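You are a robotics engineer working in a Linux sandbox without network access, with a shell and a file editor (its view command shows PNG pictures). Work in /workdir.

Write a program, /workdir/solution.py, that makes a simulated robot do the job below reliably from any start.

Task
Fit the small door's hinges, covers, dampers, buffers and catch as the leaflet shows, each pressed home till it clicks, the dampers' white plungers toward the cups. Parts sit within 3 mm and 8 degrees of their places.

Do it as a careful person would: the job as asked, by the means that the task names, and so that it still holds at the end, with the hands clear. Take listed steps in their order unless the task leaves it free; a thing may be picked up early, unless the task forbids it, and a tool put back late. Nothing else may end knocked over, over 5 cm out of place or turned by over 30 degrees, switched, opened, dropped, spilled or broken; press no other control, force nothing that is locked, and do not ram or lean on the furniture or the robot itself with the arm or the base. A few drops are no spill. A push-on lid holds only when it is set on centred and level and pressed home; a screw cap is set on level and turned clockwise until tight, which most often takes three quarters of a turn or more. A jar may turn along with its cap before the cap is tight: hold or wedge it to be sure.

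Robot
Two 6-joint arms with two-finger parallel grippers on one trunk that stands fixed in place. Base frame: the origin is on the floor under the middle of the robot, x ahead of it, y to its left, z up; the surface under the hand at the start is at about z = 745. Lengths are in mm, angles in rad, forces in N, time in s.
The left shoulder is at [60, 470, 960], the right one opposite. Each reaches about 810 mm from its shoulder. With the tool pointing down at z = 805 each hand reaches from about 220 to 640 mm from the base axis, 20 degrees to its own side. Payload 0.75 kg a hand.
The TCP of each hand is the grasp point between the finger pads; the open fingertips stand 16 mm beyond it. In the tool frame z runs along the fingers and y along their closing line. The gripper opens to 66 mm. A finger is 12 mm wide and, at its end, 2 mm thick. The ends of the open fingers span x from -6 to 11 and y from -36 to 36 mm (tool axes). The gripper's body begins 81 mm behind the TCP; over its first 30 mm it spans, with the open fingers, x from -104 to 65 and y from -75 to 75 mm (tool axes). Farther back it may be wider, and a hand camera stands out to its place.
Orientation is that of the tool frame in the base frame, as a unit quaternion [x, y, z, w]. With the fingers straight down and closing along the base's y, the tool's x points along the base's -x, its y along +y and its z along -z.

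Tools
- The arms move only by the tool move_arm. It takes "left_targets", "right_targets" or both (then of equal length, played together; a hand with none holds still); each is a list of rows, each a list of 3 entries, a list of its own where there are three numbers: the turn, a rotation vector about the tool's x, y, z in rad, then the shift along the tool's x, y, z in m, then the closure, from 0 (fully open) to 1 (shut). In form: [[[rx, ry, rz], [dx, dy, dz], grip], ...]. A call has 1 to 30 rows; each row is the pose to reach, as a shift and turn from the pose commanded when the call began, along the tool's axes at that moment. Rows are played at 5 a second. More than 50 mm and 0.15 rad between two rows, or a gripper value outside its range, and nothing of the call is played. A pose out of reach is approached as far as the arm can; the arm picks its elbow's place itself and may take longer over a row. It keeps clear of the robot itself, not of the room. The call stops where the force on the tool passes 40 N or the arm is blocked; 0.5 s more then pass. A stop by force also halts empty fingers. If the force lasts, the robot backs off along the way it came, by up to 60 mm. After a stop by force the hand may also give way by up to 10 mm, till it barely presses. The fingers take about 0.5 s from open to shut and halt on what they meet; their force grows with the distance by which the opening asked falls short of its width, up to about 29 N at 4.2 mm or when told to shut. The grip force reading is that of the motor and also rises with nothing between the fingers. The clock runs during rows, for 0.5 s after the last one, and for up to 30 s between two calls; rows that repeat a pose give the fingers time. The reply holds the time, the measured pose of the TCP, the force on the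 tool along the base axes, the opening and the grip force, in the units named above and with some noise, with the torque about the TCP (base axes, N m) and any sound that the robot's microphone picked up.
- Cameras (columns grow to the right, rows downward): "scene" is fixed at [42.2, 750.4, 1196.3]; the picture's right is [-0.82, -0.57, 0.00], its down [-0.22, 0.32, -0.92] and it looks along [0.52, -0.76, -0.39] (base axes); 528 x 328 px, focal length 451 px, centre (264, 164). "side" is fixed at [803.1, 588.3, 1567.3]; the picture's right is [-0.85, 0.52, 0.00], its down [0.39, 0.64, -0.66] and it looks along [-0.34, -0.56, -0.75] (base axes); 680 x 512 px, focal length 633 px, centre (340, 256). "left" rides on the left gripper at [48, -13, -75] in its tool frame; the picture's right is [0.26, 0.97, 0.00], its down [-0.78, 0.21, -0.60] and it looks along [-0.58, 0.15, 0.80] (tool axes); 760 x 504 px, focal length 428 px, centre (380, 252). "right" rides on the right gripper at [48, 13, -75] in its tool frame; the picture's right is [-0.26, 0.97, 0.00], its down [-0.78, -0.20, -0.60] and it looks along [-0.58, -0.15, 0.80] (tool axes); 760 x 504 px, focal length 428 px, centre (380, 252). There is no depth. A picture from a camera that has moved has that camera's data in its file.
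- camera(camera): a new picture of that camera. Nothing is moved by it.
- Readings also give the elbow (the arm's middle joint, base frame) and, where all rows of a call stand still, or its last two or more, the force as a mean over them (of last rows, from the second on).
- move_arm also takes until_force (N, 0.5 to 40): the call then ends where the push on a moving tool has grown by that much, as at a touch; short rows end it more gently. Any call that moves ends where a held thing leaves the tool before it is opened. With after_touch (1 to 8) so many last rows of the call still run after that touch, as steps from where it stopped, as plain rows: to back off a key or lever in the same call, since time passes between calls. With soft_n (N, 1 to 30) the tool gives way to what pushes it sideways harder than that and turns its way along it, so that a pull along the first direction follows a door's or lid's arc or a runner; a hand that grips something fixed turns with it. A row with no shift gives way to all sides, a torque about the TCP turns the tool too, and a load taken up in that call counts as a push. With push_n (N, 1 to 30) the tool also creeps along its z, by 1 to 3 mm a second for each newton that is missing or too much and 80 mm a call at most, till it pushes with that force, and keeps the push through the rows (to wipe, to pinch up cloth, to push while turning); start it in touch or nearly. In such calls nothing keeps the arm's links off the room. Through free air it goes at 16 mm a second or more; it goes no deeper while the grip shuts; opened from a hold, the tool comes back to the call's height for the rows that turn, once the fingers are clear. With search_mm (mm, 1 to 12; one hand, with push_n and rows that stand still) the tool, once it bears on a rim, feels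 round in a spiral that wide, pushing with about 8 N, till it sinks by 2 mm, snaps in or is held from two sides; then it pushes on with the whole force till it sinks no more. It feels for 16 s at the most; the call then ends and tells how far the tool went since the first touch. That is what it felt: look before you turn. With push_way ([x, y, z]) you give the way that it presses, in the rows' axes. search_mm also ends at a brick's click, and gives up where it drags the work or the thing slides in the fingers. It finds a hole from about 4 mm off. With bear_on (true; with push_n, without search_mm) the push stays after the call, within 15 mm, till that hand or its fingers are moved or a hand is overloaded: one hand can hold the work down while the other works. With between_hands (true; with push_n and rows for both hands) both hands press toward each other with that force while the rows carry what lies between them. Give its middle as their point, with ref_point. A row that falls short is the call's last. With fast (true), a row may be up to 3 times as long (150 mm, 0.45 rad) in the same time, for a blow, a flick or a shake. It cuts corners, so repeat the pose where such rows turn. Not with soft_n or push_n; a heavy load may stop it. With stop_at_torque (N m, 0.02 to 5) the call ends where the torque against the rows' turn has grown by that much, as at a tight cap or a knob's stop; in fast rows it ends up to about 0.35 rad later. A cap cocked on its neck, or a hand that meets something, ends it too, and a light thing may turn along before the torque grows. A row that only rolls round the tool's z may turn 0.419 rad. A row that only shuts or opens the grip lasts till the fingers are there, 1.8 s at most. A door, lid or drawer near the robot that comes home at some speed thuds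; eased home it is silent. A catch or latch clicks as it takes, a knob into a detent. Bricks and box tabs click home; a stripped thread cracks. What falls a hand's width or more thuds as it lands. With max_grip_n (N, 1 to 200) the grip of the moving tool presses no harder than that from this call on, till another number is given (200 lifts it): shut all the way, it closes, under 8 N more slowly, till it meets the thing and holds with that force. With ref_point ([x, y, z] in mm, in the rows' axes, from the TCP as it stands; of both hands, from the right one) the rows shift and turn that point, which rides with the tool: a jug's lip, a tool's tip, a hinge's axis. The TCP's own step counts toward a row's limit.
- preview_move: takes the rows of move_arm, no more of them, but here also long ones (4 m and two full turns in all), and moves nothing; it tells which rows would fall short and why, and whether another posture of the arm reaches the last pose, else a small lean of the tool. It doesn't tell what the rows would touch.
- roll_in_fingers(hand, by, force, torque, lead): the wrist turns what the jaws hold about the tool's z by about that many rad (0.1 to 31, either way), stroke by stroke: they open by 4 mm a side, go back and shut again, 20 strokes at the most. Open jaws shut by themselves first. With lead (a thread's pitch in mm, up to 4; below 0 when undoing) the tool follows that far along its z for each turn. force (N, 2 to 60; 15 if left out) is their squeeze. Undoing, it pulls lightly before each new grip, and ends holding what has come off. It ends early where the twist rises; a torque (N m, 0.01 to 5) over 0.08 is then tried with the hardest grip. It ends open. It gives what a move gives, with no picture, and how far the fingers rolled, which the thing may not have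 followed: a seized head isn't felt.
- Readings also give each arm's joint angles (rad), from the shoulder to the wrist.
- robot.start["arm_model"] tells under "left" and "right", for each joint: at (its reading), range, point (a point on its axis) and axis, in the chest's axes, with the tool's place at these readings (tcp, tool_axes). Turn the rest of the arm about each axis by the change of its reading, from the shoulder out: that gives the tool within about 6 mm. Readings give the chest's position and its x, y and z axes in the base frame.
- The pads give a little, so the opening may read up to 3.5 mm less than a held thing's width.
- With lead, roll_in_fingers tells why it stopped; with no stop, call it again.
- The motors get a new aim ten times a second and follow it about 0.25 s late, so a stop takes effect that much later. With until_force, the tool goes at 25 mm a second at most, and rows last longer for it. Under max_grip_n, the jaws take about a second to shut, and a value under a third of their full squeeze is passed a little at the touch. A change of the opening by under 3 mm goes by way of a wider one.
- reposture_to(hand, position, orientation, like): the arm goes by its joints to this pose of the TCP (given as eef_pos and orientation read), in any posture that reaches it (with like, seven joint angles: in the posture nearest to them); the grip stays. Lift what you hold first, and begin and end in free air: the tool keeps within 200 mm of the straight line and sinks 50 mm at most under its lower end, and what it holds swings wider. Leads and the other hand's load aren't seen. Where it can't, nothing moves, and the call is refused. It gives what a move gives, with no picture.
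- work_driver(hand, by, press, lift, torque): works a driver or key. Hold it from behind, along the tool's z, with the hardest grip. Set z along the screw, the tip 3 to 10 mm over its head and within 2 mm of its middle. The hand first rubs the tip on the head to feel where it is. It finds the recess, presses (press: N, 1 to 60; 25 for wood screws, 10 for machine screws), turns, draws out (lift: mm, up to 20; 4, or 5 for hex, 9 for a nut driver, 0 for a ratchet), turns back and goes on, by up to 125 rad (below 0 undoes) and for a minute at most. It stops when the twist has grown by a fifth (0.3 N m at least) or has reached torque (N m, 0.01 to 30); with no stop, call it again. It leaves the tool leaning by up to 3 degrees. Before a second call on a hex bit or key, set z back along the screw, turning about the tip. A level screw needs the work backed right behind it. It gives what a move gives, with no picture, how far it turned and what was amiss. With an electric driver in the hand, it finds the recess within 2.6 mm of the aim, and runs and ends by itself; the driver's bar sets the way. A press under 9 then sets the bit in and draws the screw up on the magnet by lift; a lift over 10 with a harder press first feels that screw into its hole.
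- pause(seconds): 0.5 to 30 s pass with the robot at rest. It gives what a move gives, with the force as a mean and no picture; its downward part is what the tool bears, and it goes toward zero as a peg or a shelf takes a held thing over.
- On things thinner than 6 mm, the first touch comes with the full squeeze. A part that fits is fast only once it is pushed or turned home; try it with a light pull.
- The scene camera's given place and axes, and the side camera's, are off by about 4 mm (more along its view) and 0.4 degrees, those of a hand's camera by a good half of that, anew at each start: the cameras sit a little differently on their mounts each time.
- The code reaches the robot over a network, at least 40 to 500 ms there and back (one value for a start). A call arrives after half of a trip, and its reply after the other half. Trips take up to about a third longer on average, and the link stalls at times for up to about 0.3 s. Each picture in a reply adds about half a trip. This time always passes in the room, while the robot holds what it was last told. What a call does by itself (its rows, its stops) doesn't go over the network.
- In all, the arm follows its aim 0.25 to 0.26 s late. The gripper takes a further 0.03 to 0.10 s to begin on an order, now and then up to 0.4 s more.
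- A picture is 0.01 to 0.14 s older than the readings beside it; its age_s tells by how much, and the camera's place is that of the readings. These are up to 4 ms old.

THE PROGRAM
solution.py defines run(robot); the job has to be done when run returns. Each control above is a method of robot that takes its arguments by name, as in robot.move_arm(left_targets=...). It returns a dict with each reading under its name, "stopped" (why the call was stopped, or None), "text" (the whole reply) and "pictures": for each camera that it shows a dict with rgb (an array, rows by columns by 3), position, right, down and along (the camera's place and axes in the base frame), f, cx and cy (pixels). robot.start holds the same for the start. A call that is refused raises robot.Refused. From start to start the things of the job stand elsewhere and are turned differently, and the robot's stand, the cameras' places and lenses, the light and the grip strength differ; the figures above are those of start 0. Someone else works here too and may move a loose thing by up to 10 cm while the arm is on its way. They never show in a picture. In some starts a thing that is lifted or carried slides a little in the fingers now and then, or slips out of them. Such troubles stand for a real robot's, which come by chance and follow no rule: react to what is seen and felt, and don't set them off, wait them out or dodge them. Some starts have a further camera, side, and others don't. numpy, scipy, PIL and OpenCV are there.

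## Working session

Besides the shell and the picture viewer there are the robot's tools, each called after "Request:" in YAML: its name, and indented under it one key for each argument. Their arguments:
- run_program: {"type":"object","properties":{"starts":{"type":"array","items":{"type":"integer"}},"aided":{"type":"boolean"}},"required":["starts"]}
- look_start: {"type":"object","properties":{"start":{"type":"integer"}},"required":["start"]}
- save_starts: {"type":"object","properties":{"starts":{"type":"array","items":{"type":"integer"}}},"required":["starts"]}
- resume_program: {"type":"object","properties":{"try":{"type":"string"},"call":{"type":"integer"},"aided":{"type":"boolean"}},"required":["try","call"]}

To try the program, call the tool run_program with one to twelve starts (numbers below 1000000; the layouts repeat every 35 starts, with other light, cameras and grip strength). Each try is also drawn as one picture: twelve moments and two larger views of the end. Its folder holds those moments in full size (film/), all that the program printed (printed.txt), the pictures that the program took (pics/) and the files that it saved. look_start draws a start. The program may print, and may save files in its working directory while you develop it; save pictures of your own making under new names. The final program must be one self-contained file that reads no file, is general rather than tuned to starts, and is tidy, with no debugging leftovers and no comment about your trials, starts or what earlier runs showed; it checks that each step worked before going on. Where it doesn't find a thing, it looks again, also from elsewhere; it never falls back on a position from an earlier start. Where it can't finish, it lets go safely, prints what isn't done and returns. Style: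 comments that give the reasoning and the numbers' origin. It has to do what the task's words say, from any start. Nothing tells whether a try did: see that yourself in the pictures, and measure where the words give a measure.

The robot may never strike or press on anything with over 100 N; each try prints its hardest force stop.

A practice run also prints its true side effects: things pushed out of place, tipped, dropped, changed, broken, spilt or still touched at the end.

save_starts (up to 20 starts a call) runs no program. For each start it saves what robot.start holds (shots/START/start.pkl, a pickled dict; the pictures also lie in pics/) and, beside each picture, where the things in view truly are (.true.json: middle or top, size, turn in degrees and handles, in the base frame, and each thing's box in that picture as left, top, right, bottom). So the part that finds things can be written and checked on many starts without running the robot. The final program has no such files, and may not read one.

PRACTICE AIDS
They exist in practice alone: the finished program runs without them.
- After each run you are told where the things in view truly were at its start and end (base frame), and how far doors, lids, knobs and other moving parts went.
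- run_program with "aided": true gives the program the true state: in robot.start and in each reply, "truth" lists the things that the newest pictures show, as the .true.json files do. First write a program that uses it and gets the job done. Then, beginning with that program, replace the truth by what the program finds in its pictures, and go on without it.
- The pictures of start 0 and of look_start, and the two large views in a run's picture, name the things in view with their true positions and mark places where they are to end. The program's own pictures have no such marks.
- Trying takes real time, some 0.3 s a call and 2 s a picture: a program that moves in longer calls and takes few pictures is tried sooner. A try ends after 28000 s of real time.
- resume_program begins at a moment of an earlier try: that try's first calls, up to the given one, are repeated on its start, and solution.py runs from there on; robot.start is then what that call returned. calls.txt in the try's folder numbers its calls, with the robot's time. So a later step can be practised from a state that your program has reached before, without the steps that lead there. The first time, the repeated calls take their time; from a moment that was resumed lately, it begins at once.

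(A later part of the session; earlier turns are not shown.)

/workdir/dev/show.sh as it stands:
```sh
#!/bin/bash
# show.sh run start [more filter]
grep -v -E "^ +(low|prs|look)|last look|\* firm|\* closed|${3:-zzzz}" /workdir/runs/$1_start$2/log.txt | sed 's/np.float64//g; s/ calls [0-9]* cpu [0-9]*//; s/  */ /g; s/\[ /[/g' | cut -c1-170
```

View /workdir/runs/020_start28/film.png

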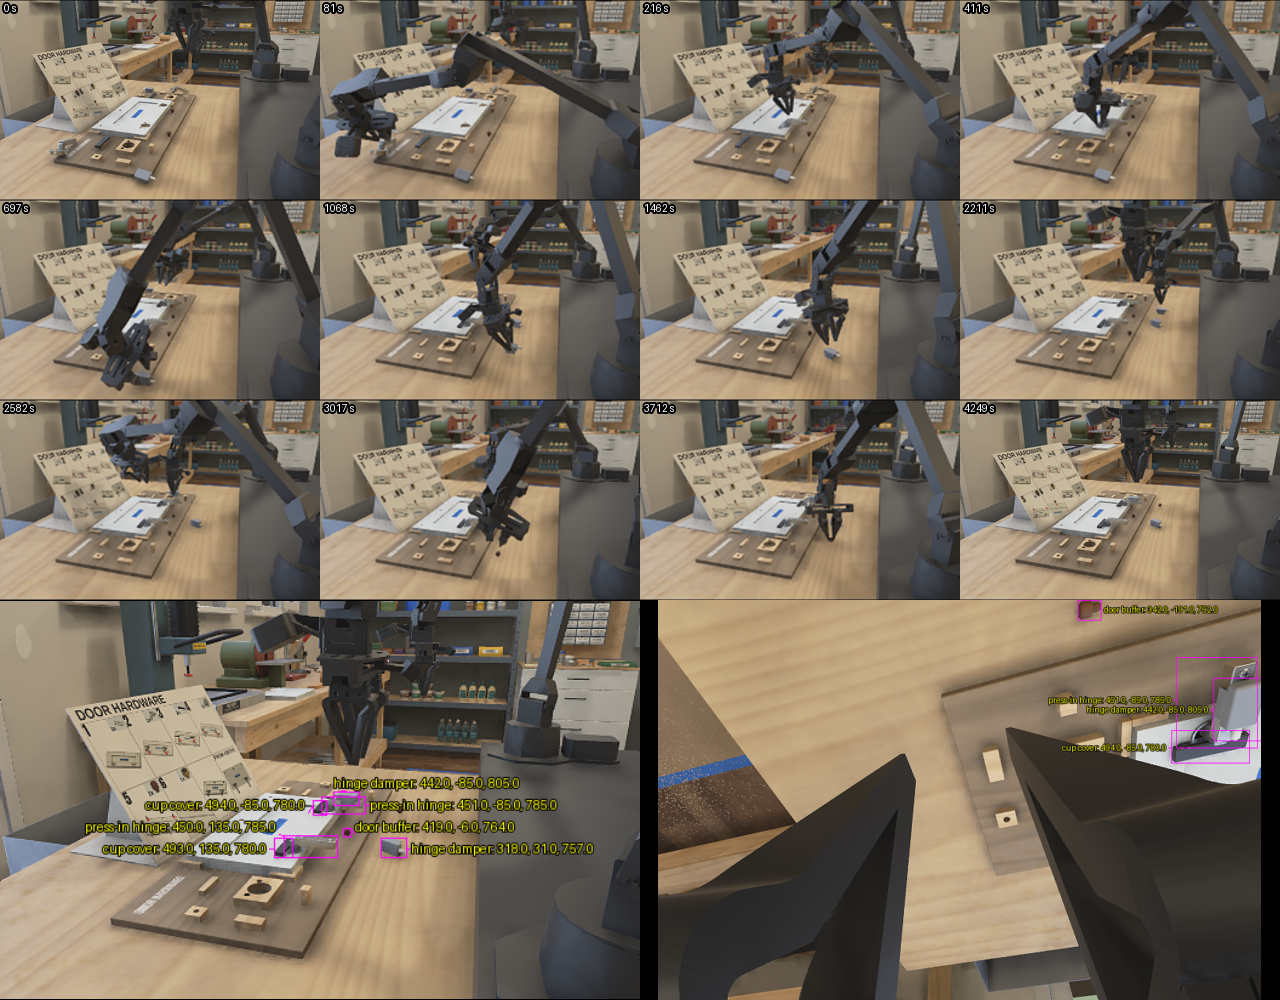

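```bash
cd /workdir; for s in 0 2 3; do echo "#### $s"; dev/show.sh 020 $s "\* hold|heard: snap" | awk '/no way to take/{n++; if(n>1){next}} {print}' | cut -c1-130 | grep -v -E "== .* [3-7]$" | head -75; done
```

```text
#### 0
layout 0
== survey
== left hinge 0
 * located hinge 0.73 [193. 226. 205.] [1.1 0.8] [3.11 390.62 -14.33] deg [2.1 -20.9 13. ]
 * move left 1.6 True 66 leans 36.0 15.0
 * inserted hinge 0 True {'snap'} [0.04 0.02 0.49] deg [-0.2 -0.2 -0.2]
 * RESULT hinge True {'snap'} [0.66 0.71] [0.07 -0.27 1.1 ] deg [-0.7 -0.9 -0.2]
== right hinge 0
 * located hinge 0.74 [194. 212. 194.] [0.2 0.8] [-159.19 -265.35 -1.97] deg [-16.4 -16.5 -88.4]
 * move right 2.2 True 221 leans 11.0 10.0
 * inserted hinge 0 True {'snap'} [-0.96 -0.29 -0.02] deg [0.5 0.1 0.1]
 * RESULT hinge True {'snap'} [0.63 0.7 ] [-0.12 0.12 0.24] deg [1.6 -0.4 -0. ]
== left cover 0
 * located cover 0.89 [81. 95. 98.] [0.1 0.3] [16.95 245.09 -9.8 ] deg [-0.1 -0.3 0.1]
 * move left 3.4 True 320 leans 20.0 20.0
 * inserted cover 0 True {'snap'} [-0.03 0.28 0.64] deg [-0.1 -0.5 -0.3]
 * RESULT cover True {'snap'} [0.96 0.8 ] [0.22 0.09 0.66] deg [-0.3 0.2 -0.4]
== right cover 0
 * located cover 0.87 [78. 87. 93.] [0.1 0.8] [17. -245.07 -9.92] deg [0.1 0.8 -0.1]
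 * move right 0.9 True 305 leans 10.0 10.0
 * inserted cover 0 True {'snap'} [-0.07 -0.02 0.74] deg [0.1 -0.2 -0.1]
 * RESULT cover True {'snap'} [0.96 0.85] [-0.18 0.22 0.79] deg [-0.1 0.1 0. ]
== left damper 0
 * located damper 0.85 [85. 75. 86.] [0.3 0.1] [-167.14 339.96 -10.95] deg [0.2 0.3 -152.8]
 * move left 0.4 True 139 leans 10.0 10.0
 * inserted damper 0 True {'snap'} [-0.1 0.08 0.2 ] deg [-0. 0.2 -0.2]
 * RESULT damper True {'snap'} [0.94 0.74] [-0.25 0.09 0.08] deg [0.2 0.3 0. ]
== right damper 0
 * located damper 0.87 [78. 84. 65.] [0.4 1.1] [171.06 -252.37 -22.99] deg [0.1 -0.1 -65.2]
 * SETBACK no way to take the damper
== right damper 1
 * located damper 0.88 [69. 85. 87.] [0.3 0.2] [170.82 -252.5 -22.88] deg [-0. 0. -65.1]
== right damper 2
 * located damper 0.85 [75. 82. 65.] [0.2 0.3] [171. -252.46 -23.03] deg [0.1 -0.3 -65.2]
 * located damper 0.86 [68. 82. 83.] [0.2 0.2] [171.02 -252.32 -22.98] deg [0. -0.1 -65.1]
 * located damper 0.86 [82. 83. 65.] [0.2 0.2] [170.97 -252.49 -22.95] deg [0.1 -0.2 -65.2]
 * located damper 0.88 [69. 84. 87.] [0.2 0.2] [170.93 -252.33 -23.05] deg [0.1 -0.1 -65. ]
 * located damper 0.88 [82. 83. 68.] [0.2 0.2] [170.92 -252.55 -23.16] deg [0.1 -0.2 -65.2]
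 * located damper 0.88 [65. 80. 82.] [0.1 0.1] [170.92 -252.48 -23.03] deg [0.1 -0.2 -65. ]
== left buffer 0
 * located buffer 0.89 [31. 31. 31.] [0.4 1.9] [85.82 -323.09 -10.99] deg [-0.1 -0.4 149.9]
 * move right 12.5 False 203 leans 15.0 15.0
== left buffer 1
 * located buffer 0.96 [32. 29. 34.] [0.8 0.4] [-214.33 1.32 -22.96] deg [0.6 0. 134.3]
 * move left 4.4 True 168 leans 40.0 40.0
 * SETBACK the buffer has slid too far in the fingers
== left buffer 2
 * located buffer 0.95 [34. 28. 34.] [0.5 0.6] [-214.85 1.56 -23.19] deg [0.4 0.4 -0.5]
 * move left 4.6 True 168 leans 39.0 40.0
 * SETBACK the buffer has slid too far in the fingers
 * located buffer 0.96 [34. 29. 34.] [0.3 0.4] [-214.83 -0.27 -23.12] deg [0.2 -0.1 74.4]
 * move left 4.5 True 168 leans 40.0 40.0
 * SETBACK the buffer has slid too far in the fingers
 * located buffer 0.95 [35. 29. 34.] [0.5 0.3] [-214.43 -0.19 -23.01] deg [0.1 0.1 74.3]
 * move left 4.7 True 267 leans 40.0 40.0
 * SETBACK the buffer has slid too far in the fingers
 * located buffer 0.96 [28. 32. 34.] [0.5 1.2] [-255.19 219.8 -23.03] deg [0.7 -0.7 -0.7]
 * move left 4.9 True 267 leans 39.0 40.0
 * SETBACK the buffer has slid too far in the fingers
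 * located buffer 0.96 [29. 33. 34.] [0.7 0.8] [-253.62 219.92 -22.85] deg [1.4 0.8 -165.2]
 * move left 5.0 True 267 leans 39.0 40.0
 * SETBACK the buffer has slid too far in the fingers
 * located buffer 0.95 [28. 33. 34.] [0.7 0.9] [-254.48 220.75 -22.7 ] deg [1. 0.8 -135.7]
 * move left 4.2 True 171 leans 39.0 40.0
 * inserted buffer 0 True {'snap'} [1.21 0.03 1.36] deg [-0.1 -0.5 0.1]
 >> ['heard: pop']
 * RESULT buffer False {'pop', 'snap'} [0.99 0.97] [0.02 -0.23 1.38] deg [0.4 1.2 -0. ]
== right buffer 0
 * located buffer 0.93 [30. 26. 30.] [6.4 173.9] [-140.17 282.97 -10.73] deg [-0.8 0.4 74.5]
 * move left 9.9 False 194 leans 20.0 20.0
== right buffer 1
 * located buffer 0.96 [35. 28. 32.] [1.1 0.6] [-214.94 0.63 -22.87] deg [0.6 -0.2 104.1]
 * move right 1.6 True 195 leans 20.0 20.0
 * inserted buffer 0 False set() [-0.5 1.42 7.6 ] deg [0.3 0.2 -0. ]
 * inserted buffer 1 True {'snap'} [-0.15 -0.27 0.23] deg [-0. -0. 0.1]
#### 2
layout 2
== survey
== left hinge 0
 * located hinge 0.7 [218. 199. 177.] [0.8 0.3] [-191.32 14.43 -14.18] deg [-10.5 -21. -88.4]
 * move left 0.7 True 73 leans 21.0 0.0
 * inserted hinge 0 True {'snap'} [0.05 0.5 -0.94] deg [0. -0.3 -0.1]
 * RESULT hinge True {'snap'} [0.69 0.74] [0.19 0.31 0.13] deg [-0.1 -0.1 0.2]
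== right hinge 0
 * located hinge 0.7 [166. 172. 146.] [1.5 1.4] [-176.57 207.71 -6.84] deg [-5.3 -26.6 21.6]
 * SETBACK no way to take the hinge
== right hinge 1
 * located hinge 0.7 [146. 144. 174.] [0.4 0.4] [-176.55 207.7 -7.05] deg [-5.1 -26.8 21.4]
== right hinge 2
 * located hinge 0.68 [165. 171. 135.] [0.3 0.3] [-176.55 207.77 -6.84] deg [-4.9 -26.6 21.4]
 * located hinge 0.68 [143. 153. 166.] [0.1 0. ] [-176.56 207.82 -6.82] deg [-4.9 -26.6 21.4]
 * located hinge 0.7 [153. 163. 137.] [0.2 0.2] [-176.49 207.79 -6.88] deg [-4.9 -26.7 21.4]
 * located hinge 0.67 [146. 149. 162.] [0.2 0.2] [-176.49 207.73 -6.83] deg [-5. -26.6 21.4]
 * located hinge 0.7 [156. 156. 137.] [0.1 0.2] [-176.52 207.81 -6.8 ] deg [-4.9 -26.7 21.3]
 * located hinge 0.7 [148. 156. 164.] [0.1 0. ] [-176.53 207.76 -6.86] deg [-4.9 -26.7 21.4]
== left cover 0
 * located cover 0.82 [66. 94. 96.] [0.2 0.7] [16.84 245.03 -9.72] deg [0.1 -0.6 0. ]
 * move left 0.9 True 305 leans 10.0 10.0
 * inserted cover 0 True {'snap'} [0.55 -0.32 0.32] deg [0.1 0.2 0.3]
 >> ['heard: pop']
 * RESULT cover False {'snap', 'pop'} [0.95 0.73] [0.76 -0.83 0.59] deg [-1.1 -0.5 0.5]
== left hinge 1
 * poke left 10.0 [7.53 0.22 15. ] 0.8319509697015728
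 * poked {'snap'} [0.24 -0.38 1.78] [-3.1, 3.5, -0.1]
 * located hinge 0.68 [90. 104. 119.] [0.4 2.4] [-72.62 110.01 0.54] deg [-2.4 -0.6 0.1]
 * RESULT hinge True {'snap'} [] [-0.12 0.01 0.34] deg [-2.4 -0.6 0.1]
== left cover 1
 * poke left 15.0 [3.6 0.52 15. ] 0.2632273681093099
 * poked set() [0.76 -0.37 -0.07] [-1.76, 4.28, 20.99]
 * located cover 0.79 [74. 71. 65.] [2.2 24.7] [-60.34 110.54 4.26] deg [-0.5 25.2 0.1]
 * RESULT cover False set() [] [-0.04 0.54 2.26] deg [-0.5 25.2 0.1]
== left cover 2
 * located cover 0.78 [69. 67. 74.] [0. 0.2] [-60.35 110.52 4.27] deg [-0.5 25.4 0.2]
 * located cover 0.77 [74. 66. 67.] [0.1 0.1] [-60.29 110.53 4.21] deg [-0.6 25.3 0.2]
 * located cover 0.78 [69. 67. 75.] [0.1 0.1] [-60.39 110.53 4.24] deg [-0.5 25.4 0.2]
 * located cover 0.78 [74. 69. 68.] [0.1 0.2] [-60.34 110.56 4.35] deg [-0.6 25.3 0.2]
 * located cover 0.77 [70. 63. 71.] [0.1 0.3] [-60.33 110.62 4.28] deg [-0.5 25.5 0.3]
 * located cover 0.79 [74. 70. 67.] [0.1 0.5] [-60.35 110.49 4.34] deg [-0.5 25.1 0.1]
== left damper 0
 * located damper 0.77 [74. 79. 76.] [1.2 1.2] [-168.08 281.82 -10.92] deg [-0.1 -0.2 43.8]
 * move left 0.1 True 143 leans 5.0 5.0
 * inserted damper 0 True {'snap'} [-0.37 0.04 -0.19] deg [-0.1 -0. 0. ]
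 * RESULT damper True {'snap'} [0.88 0.8 ] [0.01 0.38 -0.25] deg [1. -0.9 0.3]
== left buffer 0
 * located buffer 0.83 [39. 33. 35.] [0.3 2.1] [-21.33 226.26 -11.98] deg [126.6 -2.2 125.9]
 * move left 10.3 False 110 leans 0.0 0.0
== left buffer 1
 * located buffer 0.89 [38. 38. 34.] [1.2 1.1] [-215.13 319.32 -24.19] deg [-94.2 -49.2 -94.3]
 * move left 4.0 True 171 leans 50.0 40.0
 * inserted buffer 0 False set() [1.09 -0.21 7.38] deg [-0.1 -0.4 0.4]
 * inserted buffer 1 False set() [1.51 0.92 7.8 ] deg [0.2 -0.1 0.2]
 * inserted buffer 2 True set() [1.55 0.21 1.23] deg [0. -0.3 -0.1]
 * RESULT buffer False set() [0.98 0.97] [0.63 0.16 1.36] deg [0.3 0.6 -0. ]
== left buffer 2
 * poke left 30.0 [8.6 0.52 15. ] 1.3255288518752353
 * poked {'snap'} [-0.39 -0.02 -0.8 ] [2.7, -0.6, 3.6]
 * located buffer 0.99 [18. 18. 18.] [1.5 1.1] [73.33 154.92 -0.06] deg [-0.5 0.3 -49.5]
 * RESULT buffer True {'snap'} [] [0.28 0.2 -0.06] deg [-0.6 0.1 0. ]
== right buffer 0
 * located buffer 0.94 [33. 33. 29.] [6.3 177. ] [-126.02 -390.81 -22.91] deg [-0.4 -0.4 59.5]
 * move right 0.8 True 202 leans 15.0 15.0
 * inserted buffer 0 True set() [0.01 -0.53 0.22] deg [0. -0.4 0.2]
 * RESULT buffer False set() [0.99 0.97] [0.08 0.4 1.29] deg [-0.4 -0.5 0. ]
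== right buffer 1
 * poke right 15.0 [3.6 -0.52 15. ] 0.3182812672523474
 * poked {'snap'} [-0.21 -0.65 -0.32] [-7.1, -3.9, 3.0]
 * located buffer 0.99 [18. 18. 18.] [1.2 0.5] [72.82 -154.88 0.16] deg [-0.2 -0.1 0.3]
 * RESULT buffer True {'snap'} [] [-0.18 0.12 0.16] deg [-0.2 -0.1 0. ]
== catch 0
 * located catch 0.88 [75. 71. 79.] [0.5 3.8] [-186.02 -218.87 -21.01] deg [1.7 -0.3 -90.5]
 * move right 2.5 True 183 leans 29.0 30.0
#### 3
layout 3
== survey
== left hinge 0
 * located hinge 0.69 [203. 194. 204.] [0.2 0.3] [-149.77 169.52 -0.15] deg [-8.6 -30.9 -30. ]
 * move left 1.3 True 76 leans 22.0 10.0
 * inserted hinge 0 True {'snap'} [0.01 0.27 0.37] deg [0.1 0. -0. ]
 * RESULT hinge True {'snap'} [0.55 0.75] [-0.34 0.25 0.09] deg [1.1 -0.4 -0.8]
== right hinge 0
 * located hinge 0.74 [179. 220. 178.] [0.7 0.2] [-178.19 -69.02 -2.56] deg [23.9 -11.1 128.2]
 * move right 0.2 True 77 leans 11.0 10.0
 * inserted hinge 0 True {'snap'} [-0.26 -0.28 0.29] deg [0.3 -0.2 -0. ]
 * RESULT hinge True {'snap'} [0.54 0.66] [-0.21 0.1 -0.31] deg [2. 0.3 -0.8]
== left cover 0
 * located cover 0.86 [80. 82. 88.] [0.1 0.2] [16.94 245.06 -9.73] deg [-0. -0.2 -0.1]
 * move left 1.0 True 304 leans 10.0 10.0
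 * inserted cover 0 True {'snap'} [-1.32 0.34 0.78] deg [0.3 0.3 0.3]
 * RESULT cover True {'snap'} [0.95 0.82] [-0.35 0.11 0.57] deg [0.1 -0.6 0.4]
== right cover 0
 * located cover 0.84 [77. 78. 82.] [0.1 1.4] [16.88 -245.09 -9.84] deg [-0.1 1.4 -0. ]
 * move right 0.7 True 305 leans 10.0 10.0
 * inserted cover 0 True {'snap'} [-0.67 -0.98 0.66] deg [-0.2 0.1 -0.3]
 * RESULT cover True {'snap'} [0.94 0.83] [-0.16 -0.39 0.38] deg [0.1 0.4 -0.3]
== left damper 0
 * located damper 0.8 [83. 69. 88.] [0.4 1.7] [-45.59 252.45 -5.94] deg [0.4 -0.1 -82.8]
 * move left 0.6 True 147 leans 0.0 0.0
 * inserted damper 0 True {'snap'} [-0.46 0.44 -0.01] deg [-0.2 0.1 -0.1]
 * RESULT damper True {'snap'} [0.83 0.73] [0.05 0.35 -0.32] deg [0.1 -1. 0.2]
== right damper 0
 * located damper 0.76 [51. 68. 67.] [0.3 0.9] [-168.16 -337.9 -10.87] deg [-0.5 0.3 -25.6]
 * move right 0.1 True 145 leans 1.0 0.0
 * inserted damper 0 True {'snap'} [-0.48 0.1 0.28] deg [0. -0.1 0. ]
 * RESULT damper True {'snap'} [0.86 0.85] [-0.53 0.54 0.33] deg [0.2 0.4 -0. ]
== left buffer 0
 * located buffer 0.89 [32. 33. 24.] [0.1 2.9] [-123.92 -178.04 -10.79] deg [0.4 -0.5 179.3]
 * move right 9.3 False 218 leans 0.0 0.0
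== left buffer 1
 * located buffer 0.96 [29. 28. 35.] [0.4 1.1] [-215.33 0.63 -23.11] deg [0.2 1.3 -90.4]
 * move left 1.7 True 186 leans 24.0 25.0
 * inserted buffer 0 True {'snap'} [0.02 0.35 0.5 ] deg [-0.2 -0.4 0.2]
 * RESULT buffer True {'snap'} [0.98 0.95] [-0.11 -0.01 -0.03] deg [0.1 -0.5 -0. ]
== right buffer 0
 * located buffer 0.87 [37. 38. 39.] [0.2 2.8] [-202.19 324.11 -20.96] deg [-23.9 178.1 -0.5]
 * SETBACK no way to take the buffer
== right buffer 1
 * located buffer 0.87 [37. 39. 39.] [0.2 0.3] [-202.04 324.14 -21. ] deg [-23.7 177.8 -0.7]
== right buffer 2
 * located buffer 0.88 [39. 38. 38.] [0.1 0.2] [-202.15 324.12 -21. ] deg [-23.8 178. -0.6]
 * located buffer 0.87 [37. 39. 38.] [0.1 0.3] [-202.06 324.1 -21.07] deg [-23.8 178.2 -0.2]
 * located buffer 0.88 [38. 39. 40.] [0.1 0.1] [-202.07 324.03 -21.11] deg [-23.5 178.1 -0. ]
 * located buffer 0.87 [36. 39. 38.] [0.3 0.4] [-202.07 324.22 -20.93] deg [-23.4 178.1 -0.6]
 * located buffer 0.88 [38. 39. 40.] [0.3 0.1] [-201.99 324.05 -21.2 ] deg [-23.4 178.2 -0.6]
 * located buffer 0.88 [37. 39. 39.] [0.2 0.1] [-202.1 324.04 -20.98] deg [-23.3 178.2 -0.4]
== catch 0
 * located catch 0.9 [76. 74. 77.] [0.6 2.2] [-147.19 -392.9 -20.8 ] deg [-0.4 -1.7 45.3]
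 * move right 3.9 True 168 leans 40.0 40.0
 * inserted catch 0 True {'snap'} [0.44 -0.07 0.45] deg [0.1 -0.4 -0.2]
 >> ['heard: pop']
 * RESULT catch False {'snap', 'pop'} [0.88 0.86] [0.23 0.37 1.44] deg [-0.1 -0.1 -0. ]
== catch 1
 * poke right 40.0 [3.6 -1.57 15. ] 2.165609058702381
 * poked {'snap'} [0.9 0.05 -0.53] [4.9, 3.2, 3.8]
 * located catch 0.82 [49. 52. 43.] [1.4 1.8] [72.96 0.58 0.05] deg [-0.1 -2. 39.3]
 * RESULT catch True {'snap'} [] [0.34 0.47 0.05] deg [-0.7 -1.8 -0. ]
== end
UNDONE ['the right buffer']
```

```bash
cd /workdir; head -5 runs/020_start3/calls.txt | cut -c1-250; grep -c . runs/020_start3/calls.txt; grep -n -i "pop" runs/020_start*/calls.txt | head; for s in 0 2 3 4 6 19 28; do echo "## $s"; grep -B4 -A1 "heard: pop" runs/020_start$s/log.txt | sed 's/np.float64//g;s/  */ /g;s/\[ /[/g' | cut -c1-130; done
```

```text
1 6.1 s move_arm
2 9.0 s move_arm
3 11.9 s move_arm
4 12.0 s camera
5 14.3 s move_arm
670
## 0
 low 0.2 [0.13 -0. ] [0.1 -0.2 -0.2] F [-6.9 3.6 1.3] u [2 20 -6 -2 -3 2]
 >> ['heard: snap']
 prs 1.5 sank 0.34 F [0.4 -0.3 7.2] at [73.95 154.24 1.36] 12.2
 * inserted buffer 0 True {'snap'} [1.21 0.03 1.36] deg [-0.1 -0.5 0.1]
 >> ['heard: pop']
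 look 131 left buffer 7 left 75 0.95 res [0. -0.01 0.01] [-0.1 -0.02 -0.06]
--
 low -0.2 [-0.29 0.09] [0.1 -0.1 -0.2] F [2.2 -0.1 3.7] u [2 19 -3 1 3 4]
 >> ['heard: snap']
 prs 1.5 sank 1.10 F [2.6 0.5 7. ] at [73.06 -155.3 0.23] 12.2
 * inserted buffer 1 True {'snap'} [-0.15 -0.27 0.23] deg [-0. -0. 0.1]
 >> ['heard: pop']
 look 146 right buffer 1 right 58 0.7 res [0.01 -0.02 0.01] [-0.18 -0.05 0.02]
## 2
 prs 1.5 sank 0.96 F [2.6 -1.6 2.2] at [-60.44 110.41 2.91] 16.1
 >> ['heard: snap']
 prs 2.0 sank 0.60 F [1.9 -0.4 3.4] at [-60.85 110.32 2.32] 16.1
 * inserted cover 0 True {'snap'} [0.55 -0.32 0.32] deg [0.1 0.2 0.3]
 >> ['heard: pop']
 look 52 left cover 0 left 174 0.83 res [-0.1 0.01 -0.03] [0.02 0.29 -0.09]
## 3
 low 1.9 [0.61 0.64] [-0.1 0.2 0. ] F [-4.4 -1. 2. ] u [-2 22 -6 -1 -3 2]
 >> ['heard: snap']
 low -1.1 [0.42 0.28] [-0.3 0.2 0.2] F [-3.3 -1.4 0.2] u [-2 22 6 -3 -3 0]
 * inserted catch 0 True {'snap'} [0.44 -0.07 0.45] deg [0.1 -0.4 -0.2]
 >> ['heard: pop']
 look 105 catch 0 right 41 0.87 res [0.07 0.03 -0.05] [0.07 -0.41 -0.32]
## 4
 low 1.5 [-0.67 0.37] [0.2 -0.1 0.3] F [-0.1 -0.6 3.2] u [1 20 6 5 -6 -6]
 >> ['heard: snap']
 low 0.5 [-0.46 -0.12] [0.1 0.2 0.2] F [3.2 -3.3 7.9] u [0 21 1 2 1 -7]
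 * inserted cover 0 True {'snap'} [0.46 0.12 0.49] deg [0.1 0.2 -0.2]
 >> ['heard: pop']
 look 36 left cover 0 left 159 0.85 res [0. 0.03 -0.02] [0.16 -0.02 0.12]
## 6
 low 1.3 [-0.29 -0.17] [0.2 0. -0. ] F [-1.2 0.6 1.2] u [2 16 3 -3 3 -2]
 >> ['heard: snap']
 low 1.1 [-0.26 0.04] [0.1 -0.1 -0.2] F [-0.2 -1.6 0.4] u [2 17 6 3 -3 1]
 * inserted cover 0 True {'snap'} [0.26 -0.05 1.08] deg [0.1 -0.1 0.2]
 >> ['heard: pop']
 >> ['heard: snap']
--
 low -0.2 [-0.34 0.01] [0. 0.1 0.1] F [-3.4 -1.8 0.4] u [1 20 6 3 -3 -1]
 >> ['heard: snap']
 prs 1.5 sank 1.59 F [-1.3 -0.9 6.1] at [73.21 -154.91 -0.28] 12.2
 * inserted buffer 0 True {'snap'} [0.21 0.09 -0.28] deg [-0.1 -0.3 -0. ]
 >> ['heard: pop']
 look 67 right buffer 0 right 120 0.64 res [-0.04 0.09 0.01] [0.41 0.21 -0.64]
## 19
 low 1.3 [0.48 0.51] [-0.4 0.3 0.2] F [0.2 -0.2 1.6] u [-1 22 2 -3 -3 1]
 >> ['heard: snap']
 low 0.6 [-0.18 -0.27] [0.2 0.4 -0.2] F [-3.3 -1.5 -1.9] u [0 22 4 -3 3 0]
 * inserted cover 0 True {'snap'} [-0.19 -0.27 0.64] deg [-0.2 -0.4 0.2]
 >> ['heard: pop']
 look 54 right cover 0 right 170 0.82 res [-0.01 -0.03 0.01] [-0.18 -0.02 -0.01]
--
 low 0.2 [-0.12 -0.49] [-0.1 -0.3 0. ] F [-3.5 -3.1 0.2] u [2 20 -6 1 3 -2]
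 low 0.4 [1.6 0.76] [-0.3 0.2 0.2] F [3.2 1.7 -0.3] u [-1 1 -2 2 12 -3]
 low -0.7 [0.33 -0.19] [-0.2 -0. 0.1] F [2. 1.8 -0.7] u [2 2 6 -3 3 -2]
 * closed 16.0 16.8 [-1.57 -0.32 0.31] deg [0.2 -0.2 -0.1]
 >> ['heard: pop']
 low 35.7 [0.09 0.71] [0. -0.1 0.3] F [1.3 1. -1.2] u [0 1 -1 0 0 0]
## 28
 low 1.5 [-0.14 -0.19] [-0.2 0.1 0.1] F [1.3 0.7 1.3] u [2 17 3 0 -3 -2]
 >> ['heard: snap']
 low 0.4 [-0.07 -0.15] [-0.2 0.2 0.2] F [3. 0.5 0.2] u [2 19 6 -2 -3 -2]
 * inserted cover 0 True {'snap'} [-0.08 -0.16 0.44] deg [0.2 -0.2 -0.2]
 >> ['heard: pop']
 look 57 right cover 0 right 159 0.86 res [-0.01 -0. 0.03] [0.01 -0.03 0.04]
```

```bash
cd /workdir; for s in 4 5 6 7; do echo "#### $s"; dev/show.sh 020 $s "\* hold|heard: snap" | awk '/SETBACK/{n[$0]++; if(n[$0]>1){next}} /located/{k=$3 int($9/3); c[$3]++; if(c[$3]>5) next} /RESULT.*True/{next} /inserted.* 0 True .*snap/{next} {print}' | cut -c1-110 | grep -v -E "== .* [2-7]$" | head -60; done
```

```text
#### 4
layout 4
== survey
== left hinge 0
 * located hinge 0.69 [188. 194. 197.] [0.1 0.6] [-195.64 -286.94 -16.49] deg [-16.3 -0.9 -175.3]
 * move right 3.9 True 207 leans 36.0 25.0
== right hinge 0
 * located hinge 0.72 [158. 191. 149.] [0.5 1.3] [-149.4 12.65 -0.94] deg [13. -29.8 53.5]
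 * move right 0.4 True 78 leans 16.0 15.0
== left cover 0
 * located cover 0.82 [71. 107. 95.] [0.2 0.3] [16.92 245.08 -9.7 ] deg [-0. -0.3 -0. ]
 * move left 1.0 True 305 leans 10.0 10.0
 >> ['heard: pop']
 * RESULT cover False {'snap', 'pop'} [0.98 0.7 ] [0.29 -0.27 0.75] deg [-0.6 0.1 -0.1]
== left hinge 1
 * poke left 10.0 [7.04 0.39 15. ] 0.831549134722537
 * poked {'snap'} [0.72 -1.07 1.31] [-4.2, 3.1, 2.7]
 * located hinge 0.7 [88. 113. 117.] [1. 1.2] [-72.69 110.56 0.54] deg [-1. -0.7 -0.7]
== left cover 1
 * poke left 15.0 [3.6 0.52 15. ] 0.29318746672860674
 * poked set() [0.67 -0.45 -0.15] [0.7, 0.13, 20.96]
 * located cover 0.8 [74. 69. 62.] [1.7 25.2] [-60.25 110.24 4.11] deg [-0.2 25.1 -0.5]
 * RESULT cover False set() [] [0.05 0.24 2.11] deg [-0.2 25.1 -0.5]
 * located cover 0.78 [64. 67. 74.] [0.2 0.3] [-60.39 110.33 4.31] deg [-0.2 25.4 -0.4]
 * SETBACK no way to take the cover
 * located cover 0.77 [73. 68. 65.] [0.1 0.6] [-60.32 110.33 4.26] deg [-0. 24.8 -0.4]
 * located cover 0.77 [64. 69. 73.] [0.2 0.5] [-60.23 110.39 4.14] deg [39. 0.4 175.2]
== right cover 0
 * move right 0.8 True 305 leans 10.0 10.0
 * inserted cover 0 True set() [-0.43 -0.15 1.36] deg [-0.1 0.2 -0.2]
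 * inserted cover 1 True set() [-0.34 0.13 1.58] deg [0.2 -0.2 0.1]
 * inserted cover 2 True set() [-0.9 -0.63 1.59] deg [-0.1 0.1 -0.5]
 * RESULT cover False set() [0.96 0.72] [0.4 -0.94 2. ] deg [1.5 -1.4 -2.9]
== right cover 1
 * poke right 0.0 [3.6 -0. 15. ] 0.03995286031298953
 * poked set() [2.96 -0.22 -0.97] [0.0, -0.44, 20.63]
 * RESULT cover False set() [] [0.29 0.41 2.1 ] deg [-0.2 0.7 -5.3]
 * poke right 0.0 [3.6 -0. 15. ] 0.03969261276935329
 * poked set() [1.29 -0. -1.05] [-1.76, -1.58, 20.47]
 * RESULT cover False set() [] [0.37 0.44 1.94] deg [-0.1 0.8 -4.6]
 * move right 0.9 True 305 leans 10.0 10.0
 * inserted cover 0 True set() [-0.5 0.11 0.91] deg [-0.1 0.3 0.1]
 * inserted cover 1 True set() [-0.96 -0.41 1.49] deg [0.5 -0.1 -0.1]
 * inserted cover 2 True set() [-0.71 -0.46 0.84] deg [-0. 0. -0.]
 * RESULT cover False set() [0.91 0.73] [-0.38 -0.11 1.93] deg [0.4 -0.3 -0. ]
 * poke right 0.0 [3.6 -0. 15. ] 0.04012936915112737
 * poked set() [1.37 0.85 -0.65] [-1.47, 0.14, 21.51]
 * RESULT cover False set() [] [-0.45 -0.42 1.76] deg [0.1 -0.3 -2.2]
 * poke right 0.0 [3.6 -0. 15. ] 0.040556714120378125
 * poked set() [2.82 0.35 -0.41] [-2.87, -2.41, 20.84]
 * RESULT cover False set() [] [-2.34 -1.12 1.95] deg [0.3 -0.2 -3.5]
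 * move right 0.9 True 305 leans 10.0 10.0
 * inserted cover 0 True set() [-0.7 -0.55 1.44] deg [-0.3 0.5 -0. ]
 * inserted cover 1 True set() [-0.05 -0.49 1.65] deg [0.1 -0.2 -0.6]
 * inserted cover 2 True set() [0.3 0.29 2.05] deg [0.4 -0.3 -0.5]
 * RESULT cover False set() [0.92 0.71] [-0.33 -0.81 2.64] deg [4.5 2.8 3.1]
 * move right 0.8 True 305 leans 10.0 10.0
== left damper 0
 * located damper 0.85 [83. 70. 80.] [0.5 0.7] [-60.37 -377.07 -23.08] deg [0.3 -1.1 -174.5]
 * move right 6.8 True 130 leans 20.0 20.0
 * inserted damper 0 False set() [-0.89 -0.34 7.59] deg [-0.1 -0.2 0.5]
#### 5
layout 5
== survey
== left hinge 0
 * located hinge 0.66 [205. 157. 184.] [1. 0.2] [20.1 358.73 -2.15] deg [30. -4.3 161.1]
 * move left 7.3 False 85 leans 9.0 9.0
== left hinge 1
 * located hinge 0.64 [153. 143. 125.] [1.1 0.4] [-213.42 251.52 -14.57] deg [16.6 -16.6 88.9]
 * move right 1.1 True 69 leans 31.0 10.0
== right hinge 0
 * located hinge 0.65 [138. 146. 145.] [0.6 0.4] [-182.86 -64.69 -8.57] deg [27.2 -50.2 -74. ]
 * SETBACK no way to take the hinge
== right hinge 1
 * located hinge 0.66 [136. 145. 197.] [0.1 0.2] [-182.95 -64.7 -8.58] deg [27.1 -50.2 -74. ]
 * located hinge 0.67 [158. 144. 142.] [0.1 0.1] [-182.9 -64.67 -8.52] deg [27.1 -50.1 -74.1]
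== left cover 0
 * located cover 0.83 [81. 86. 78.] [0.2 0.4] [16.98 -244.89 -9.99] deg [-0.1 0.4 -0. ]
 * move right 1.0 True 313 leans 15.0 15.0
 * inserted cover 0 True set() [-0.03 -0.3 0.72] deg [0.3 -0.2 -0.1]
 * inserted cover 1 True set() [0.16 0.24 0.67] deg [0.3 -0.3 0.1]
 * inserted cover 2 True set() [0.73 0.67 0.81] deg [0.5 0.1 -0.1]
 * RESULT cover False set() [0.9 0.79] [0.07 0.29 0.46] deg [-2. -0.1 -0.3]
== left cover 1
 * poke right 15.0 [7.97 -0.79 15. ] 0.42038156718844516
 * poked {'snap'} [-0.04 0.04 0.97] [-0.4, -1.6, 3.9]
 * located cover 0.73 [71. 65. 74.] [2. 24.9] [-59.48 110.32 3.8 ] deg [-0.1 24.8 -0.4]
 * RESULT cover False {'snap'} [] [0.82 0.32 1.8 ] deg [-0.1 24.8 -0.4]
 * located cover 0.71 [75. 59. 80.] [0.1 1.5] [-59.63 110.36 3.74] deg [-0.1 26.3 -0.3]
 * SETBACK no way to take the cover
 * located cover 0.72 [80. 60. 74.] [0. 0.1] [-59.6 110.36 3.75] deg [-0.1 26.2 -0.3]
 * located cover 0.7 [70. 57. 78.] [0.2 0.4] [-59.65 110.22 3.57] deg [-0.1 26.6 -0.4]
== left damper 0
 * located damper 0.83 [74. 72. 99.] [0.4 2. ] [124.8 -313.87 -22.76] deg [-0.5 -0. 96.4]
 * move right 9.4 False 417 leans 20.0 20.0
== left damper 1
 * located damper 0.8 [91. 78. 87.] [1.1 0.5] [-207.23 219.46 -23.45] deg [-0.2 -0.1 179.7]
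 * move left 0.5 True 139 leans 10.0 10.0
 * inserted damper 0 False set() [0.32 1.46 7.69] deg [0.1 -0.1 -0.3]
 * inserted damper 1 True {'snap'} [-1.12 0.47 0.11] deg [0.3 0.1 -0. ]
== left buffer 0
 * located buffer 0.89 [30. 26. 31.] [0.2 2.3] [-156.73 39.18 -10.67] deg [0.3 0.1 104.2]
 * move left 3.7 True 261 leans 35.0 35.0
 * inserted buffer 0 False set() [-1.51 0.1 7.65] deg [-0.1 0.3 -0.2]
 * SETBACK the buffer has slid too far in the fingers
== left buffer 1
#### 6
layout 6
== survey
== left hinge 0
 * located hinge 0.68 [197. 212. 161.] [0.4 0.2] [-148.27 42.9 -2.04] deg [-17.5 -15.9 -94.6]
 * move left 0.7 True 71 leans 26.0 5.0
== right hinge 0
 * located hinge 0.36 [144. 93. 57.] [5.4 11.4] [120.55 -356.89 -19.58] deg [-29.5 16.1 -129.5]
 * SETBACK the hinge is not where it was
== right hinge 1
 * SETBACK no hinge is in sight
== left cover 0
 * located cover 0.83 [78. 86. 95.] [0.2 1. ] [16.8 244.97 -9.85] deg [0. 0.9 -0.1]
 * move left 1.0 True 305 leans 10.0 10.0
 >> ['heard: pop']
 * RESULT cover False {'snap', 'pop'} [0.93 0.8 ] [-0.29 -0.02 0.53] deg [-0.1 0.2 0.4]
== left hinge 1
 * poke left 10.0 [7.04 0.39 15. ] 0.8611857348539798
 * poked set() [1.87 -1.69 1.62] [-1.36, 1.91, 25.64]
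 * located hinge 0.72 [79. 95. 106.] [0.3 0.2] [-72.44 110.09 0.18] deg [0.3 0.2 0.2]
== left cover 1
 * poke left 15.0 [3.6 0.52 15. ] 0.3197125328796526
 * poked set() [1.35 -0.68 0.52] [-1.78, 2.95, 20.41]
 * located cover 0.73 [69. 82. 56.] [1.3 4.2] [-59.71 110.2 1.39] deg [-1.8 3.4 0. ]
== left damper 0
 * located damper 0.83 [77. 91. 97.] [1.6 18.9] [-45.93 -379.02 -21.1 ] deg [7.4 5.6 -111.6]
 * move right 0.9 True 127 leans 17.0 25.0
== left buffer 0
 * located buffer 0.85 [24. 30. 28.] [6.9 172.1] [-166.17 203.2 -10.96] deg [0.6 0.4 -1. ]
 * move left 2.2 True 252 leans 30.0 30.0
 * inserted buffer 0 True set() [-0.11 -0.17 1.25] deg [0. 0.2 -0.2]
 * RESULT buffer False set() [0.98 0.97] [-0.47 0.22 1.32] deg [0.4 0.4 0. ]
== left buffer 1
 * poke left 35.0 [8.6 1.57 15. ] 1.225907205578602
 * poked {'snap'} [0.52 -0.17 0.29] [3.4, -1.6, 3.1]
 * located buffer 0.99 [18. 18. 18.] [1.4 0.6] [72.97 154.83 0.03] deg [0.3 0.7 158.2]
== right buffer 0
 * located buffer 0.87 [29. 20. 26.] [6.6 176.8] [-110.11 -248.94 -10.8 ] deg [0.4 0.6 -150.5]
 * move right 0.7 True 208 leans 10.0 10.0
 >> ['heard: pop']
 * RESULT buffer False {'snap', 'pop'} [0.99 0.88] [0.13 -0.27 1.22] deg [0.1 0.8 0. ]
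== right buffer 1
 * poke right 15.0 [3.6 0.52 15. ] 0.2860401574863397
 * poked {'snap'} [0.17 -0.19 -0.56] [3.1, 1.6, 3.7]
 * located buffer 0.98 [18. 17. 17.] [1.2 0.6] [73.15 -155.09 0.07] deg [-0.5 0.7 0.5]
== catch 0
 * located catch 0.87 [67. 72. 68.] [0.1 2.1] [-128.04 -192.79 -9.08] deg [-2. -1.4 164. ]
 * move right 2.3 True 183 leans 29.0 30.0
 * inserted catch 0 True set() [1.4 -0.55 0.09] deg [-0. -0.5 0. ]
 * RESULT catch False set() [0.92 0.82] [0.87 0.25 1.23] deg [-0.9 0.3 0. ]
== catch 1
 * poke right 35.0 [8.6 1.57 15. ] 1.3002772479441318
 * poked {'snap'} [-1.16 0.06 -1.2 ] [3.4, 3.5, 5.2]
 * located catch 0.87 [45. 57. 53.] [1.5 1.6] [73.2 0.26 -0.14] deg [-0.2 -1.6 49.2]
== end
UNDONE ['the right hinge', 'the right cover', 'the right damper']
#### 7
layout 7
== survey
== left hinge 0
 * located hinge 0.68 [171. 208. 181.] [0.3 0.6] [-191.32 -45.01 -14.17] deg [11.6 -21.1 92.2]
 * move right 6.6 False 81 leans 7.0 1.0
== left hinge 1
 * located hinge 0.69 [172. 191. 139.] [1.8 0.4] [-267.81 -64.01 -14.46] deg [-21.8 -12.7 -119.3]
 * move left 0.5 True 75 leans 16.0 5.0
== right hinge 0
 * located hinge 0.7 [165. 168. 161.] [0.3 0.5] [-155.95 -208.94 -0.57] deg [14.1 -29.7 50.3]
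 * move right 0.8 True 81 leans 12.0 20.0
== left cover 0
 * located cover 0.85 [94. 86. 76.] [0.1 0.3] [16.99 245.06 -9.71] deg [-0. -0.3 -0. ]
 * move left 1.0 True 852 leans 10.0 10.0
== right cover 0
 * located cover 0.86 [81. 76. 83.] [0.2 1.6] [16.85 -245.11 -9.94] deg [-0. 1.6 -0.1]
 * move right 0.9 True 313 leans 15.0 15.0
== left damper 0
 * located damper 0.77 [71. 60. 63.] [0.4 1. ] [-162.95 54.02 -10.85] deg [0.2 -0.4 174.2]
 * move left 0.2 True 145 leans 0.0 0.0
== right damper 0
 * located damper 0.79 [80. 72. 88.] [0.4 1.9] [-109.01 -406.27 -23.06] deg [0.4 -0.3 -128.6]
 * move right 0.0 True 147 leans 0.0 0.0
== left buffer 0
 * located buffer 0.89 [31. 32. 26.] [0.2 6.8] [-39.13 379.04 -22.84] deg [0.9 -0.6 29.5]
 * move left 1.6 True 186 leans 24.0 25.0
 * inserted buffer 0 False set() [0.05 0.21 7.72] deg [0.1 -0.3 0.1]
 * inserted buffer 2 True set() [0.38 -0.04 0.12] deg [0. -0.2 -0.5]
 * RESULT buffer False set() [0.97 0.95] [0.02 -0.59 1.55] deg [-0.2 0. 0. ]
== left buffer 1
 * poke left 20.0 [3.6 0.92 15. ] 0.7381018246338473
 * poked {'snap'} [-0.71 -0.34 -0.45] [1.3, -0.9, 3.5]
 * located buffer 0.98 [19. 17. 19.] [1.3 0.1] [72.56 154.69 0.24] deg [-0.1 0. -30.1]
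== right buffer 0
 * located buffer 0.96 [35. 31. 27.] [6.3 174.2] [-26.13 -423.95 -22.65] deg [0.5 -0.1 74.4]
 * move right 0.9 True 235 leans 15.0 15.0
 * inserted buffer 0 False set() [-1.56 -0.61 7.53] deg [-0.2 0.8 0.1]
 * inserted buffer 2 False set() [-0.64 -0.33 8.03] deg [-0.1 0.3 0.1]
 * inserted buffer 3 True set() [-0.8 0.64 0.42] deg [0.5 0. 0.1]
 * RESULT buffer False set() [0.98 0.96] [0.5 0.51 1.87] deg [-0.1 -0.5 0. ]
== right buffer 1
 * poke right 20.0 [3.6 -0.92 15. ] 0.4091884004434366
 * poked {'snap'} [-0.73 -0.59 -1.03] [-2.9, -1.9, 2.5]
 * located buffer 0.98 [19. 18. 18.] [1.9 0.4] [72.65 -155.63 0.02] deg [-0. 0.2 -168.5]
== catch 0
 * located catch 0.88 [68. 65. 72.] [0.3 0.4] [8.94 -338.91 -8.81] deg [-0.1 1.1 -152.8]
 * move right 3.9 True 168 leans 39.0 40.0
 >> ['stopped in row 6 (right hand): the held thing left the tool; the commanded pose is now the measured one'
 * SETBACK stopped in row 6 (right hand): the held thing left the tool; the commanded pose is now the measured
== catch 1
 * in free_hands the part slipped out
 * SETBACK no catch is in sight
== end
UNDONE ['the catch']
```

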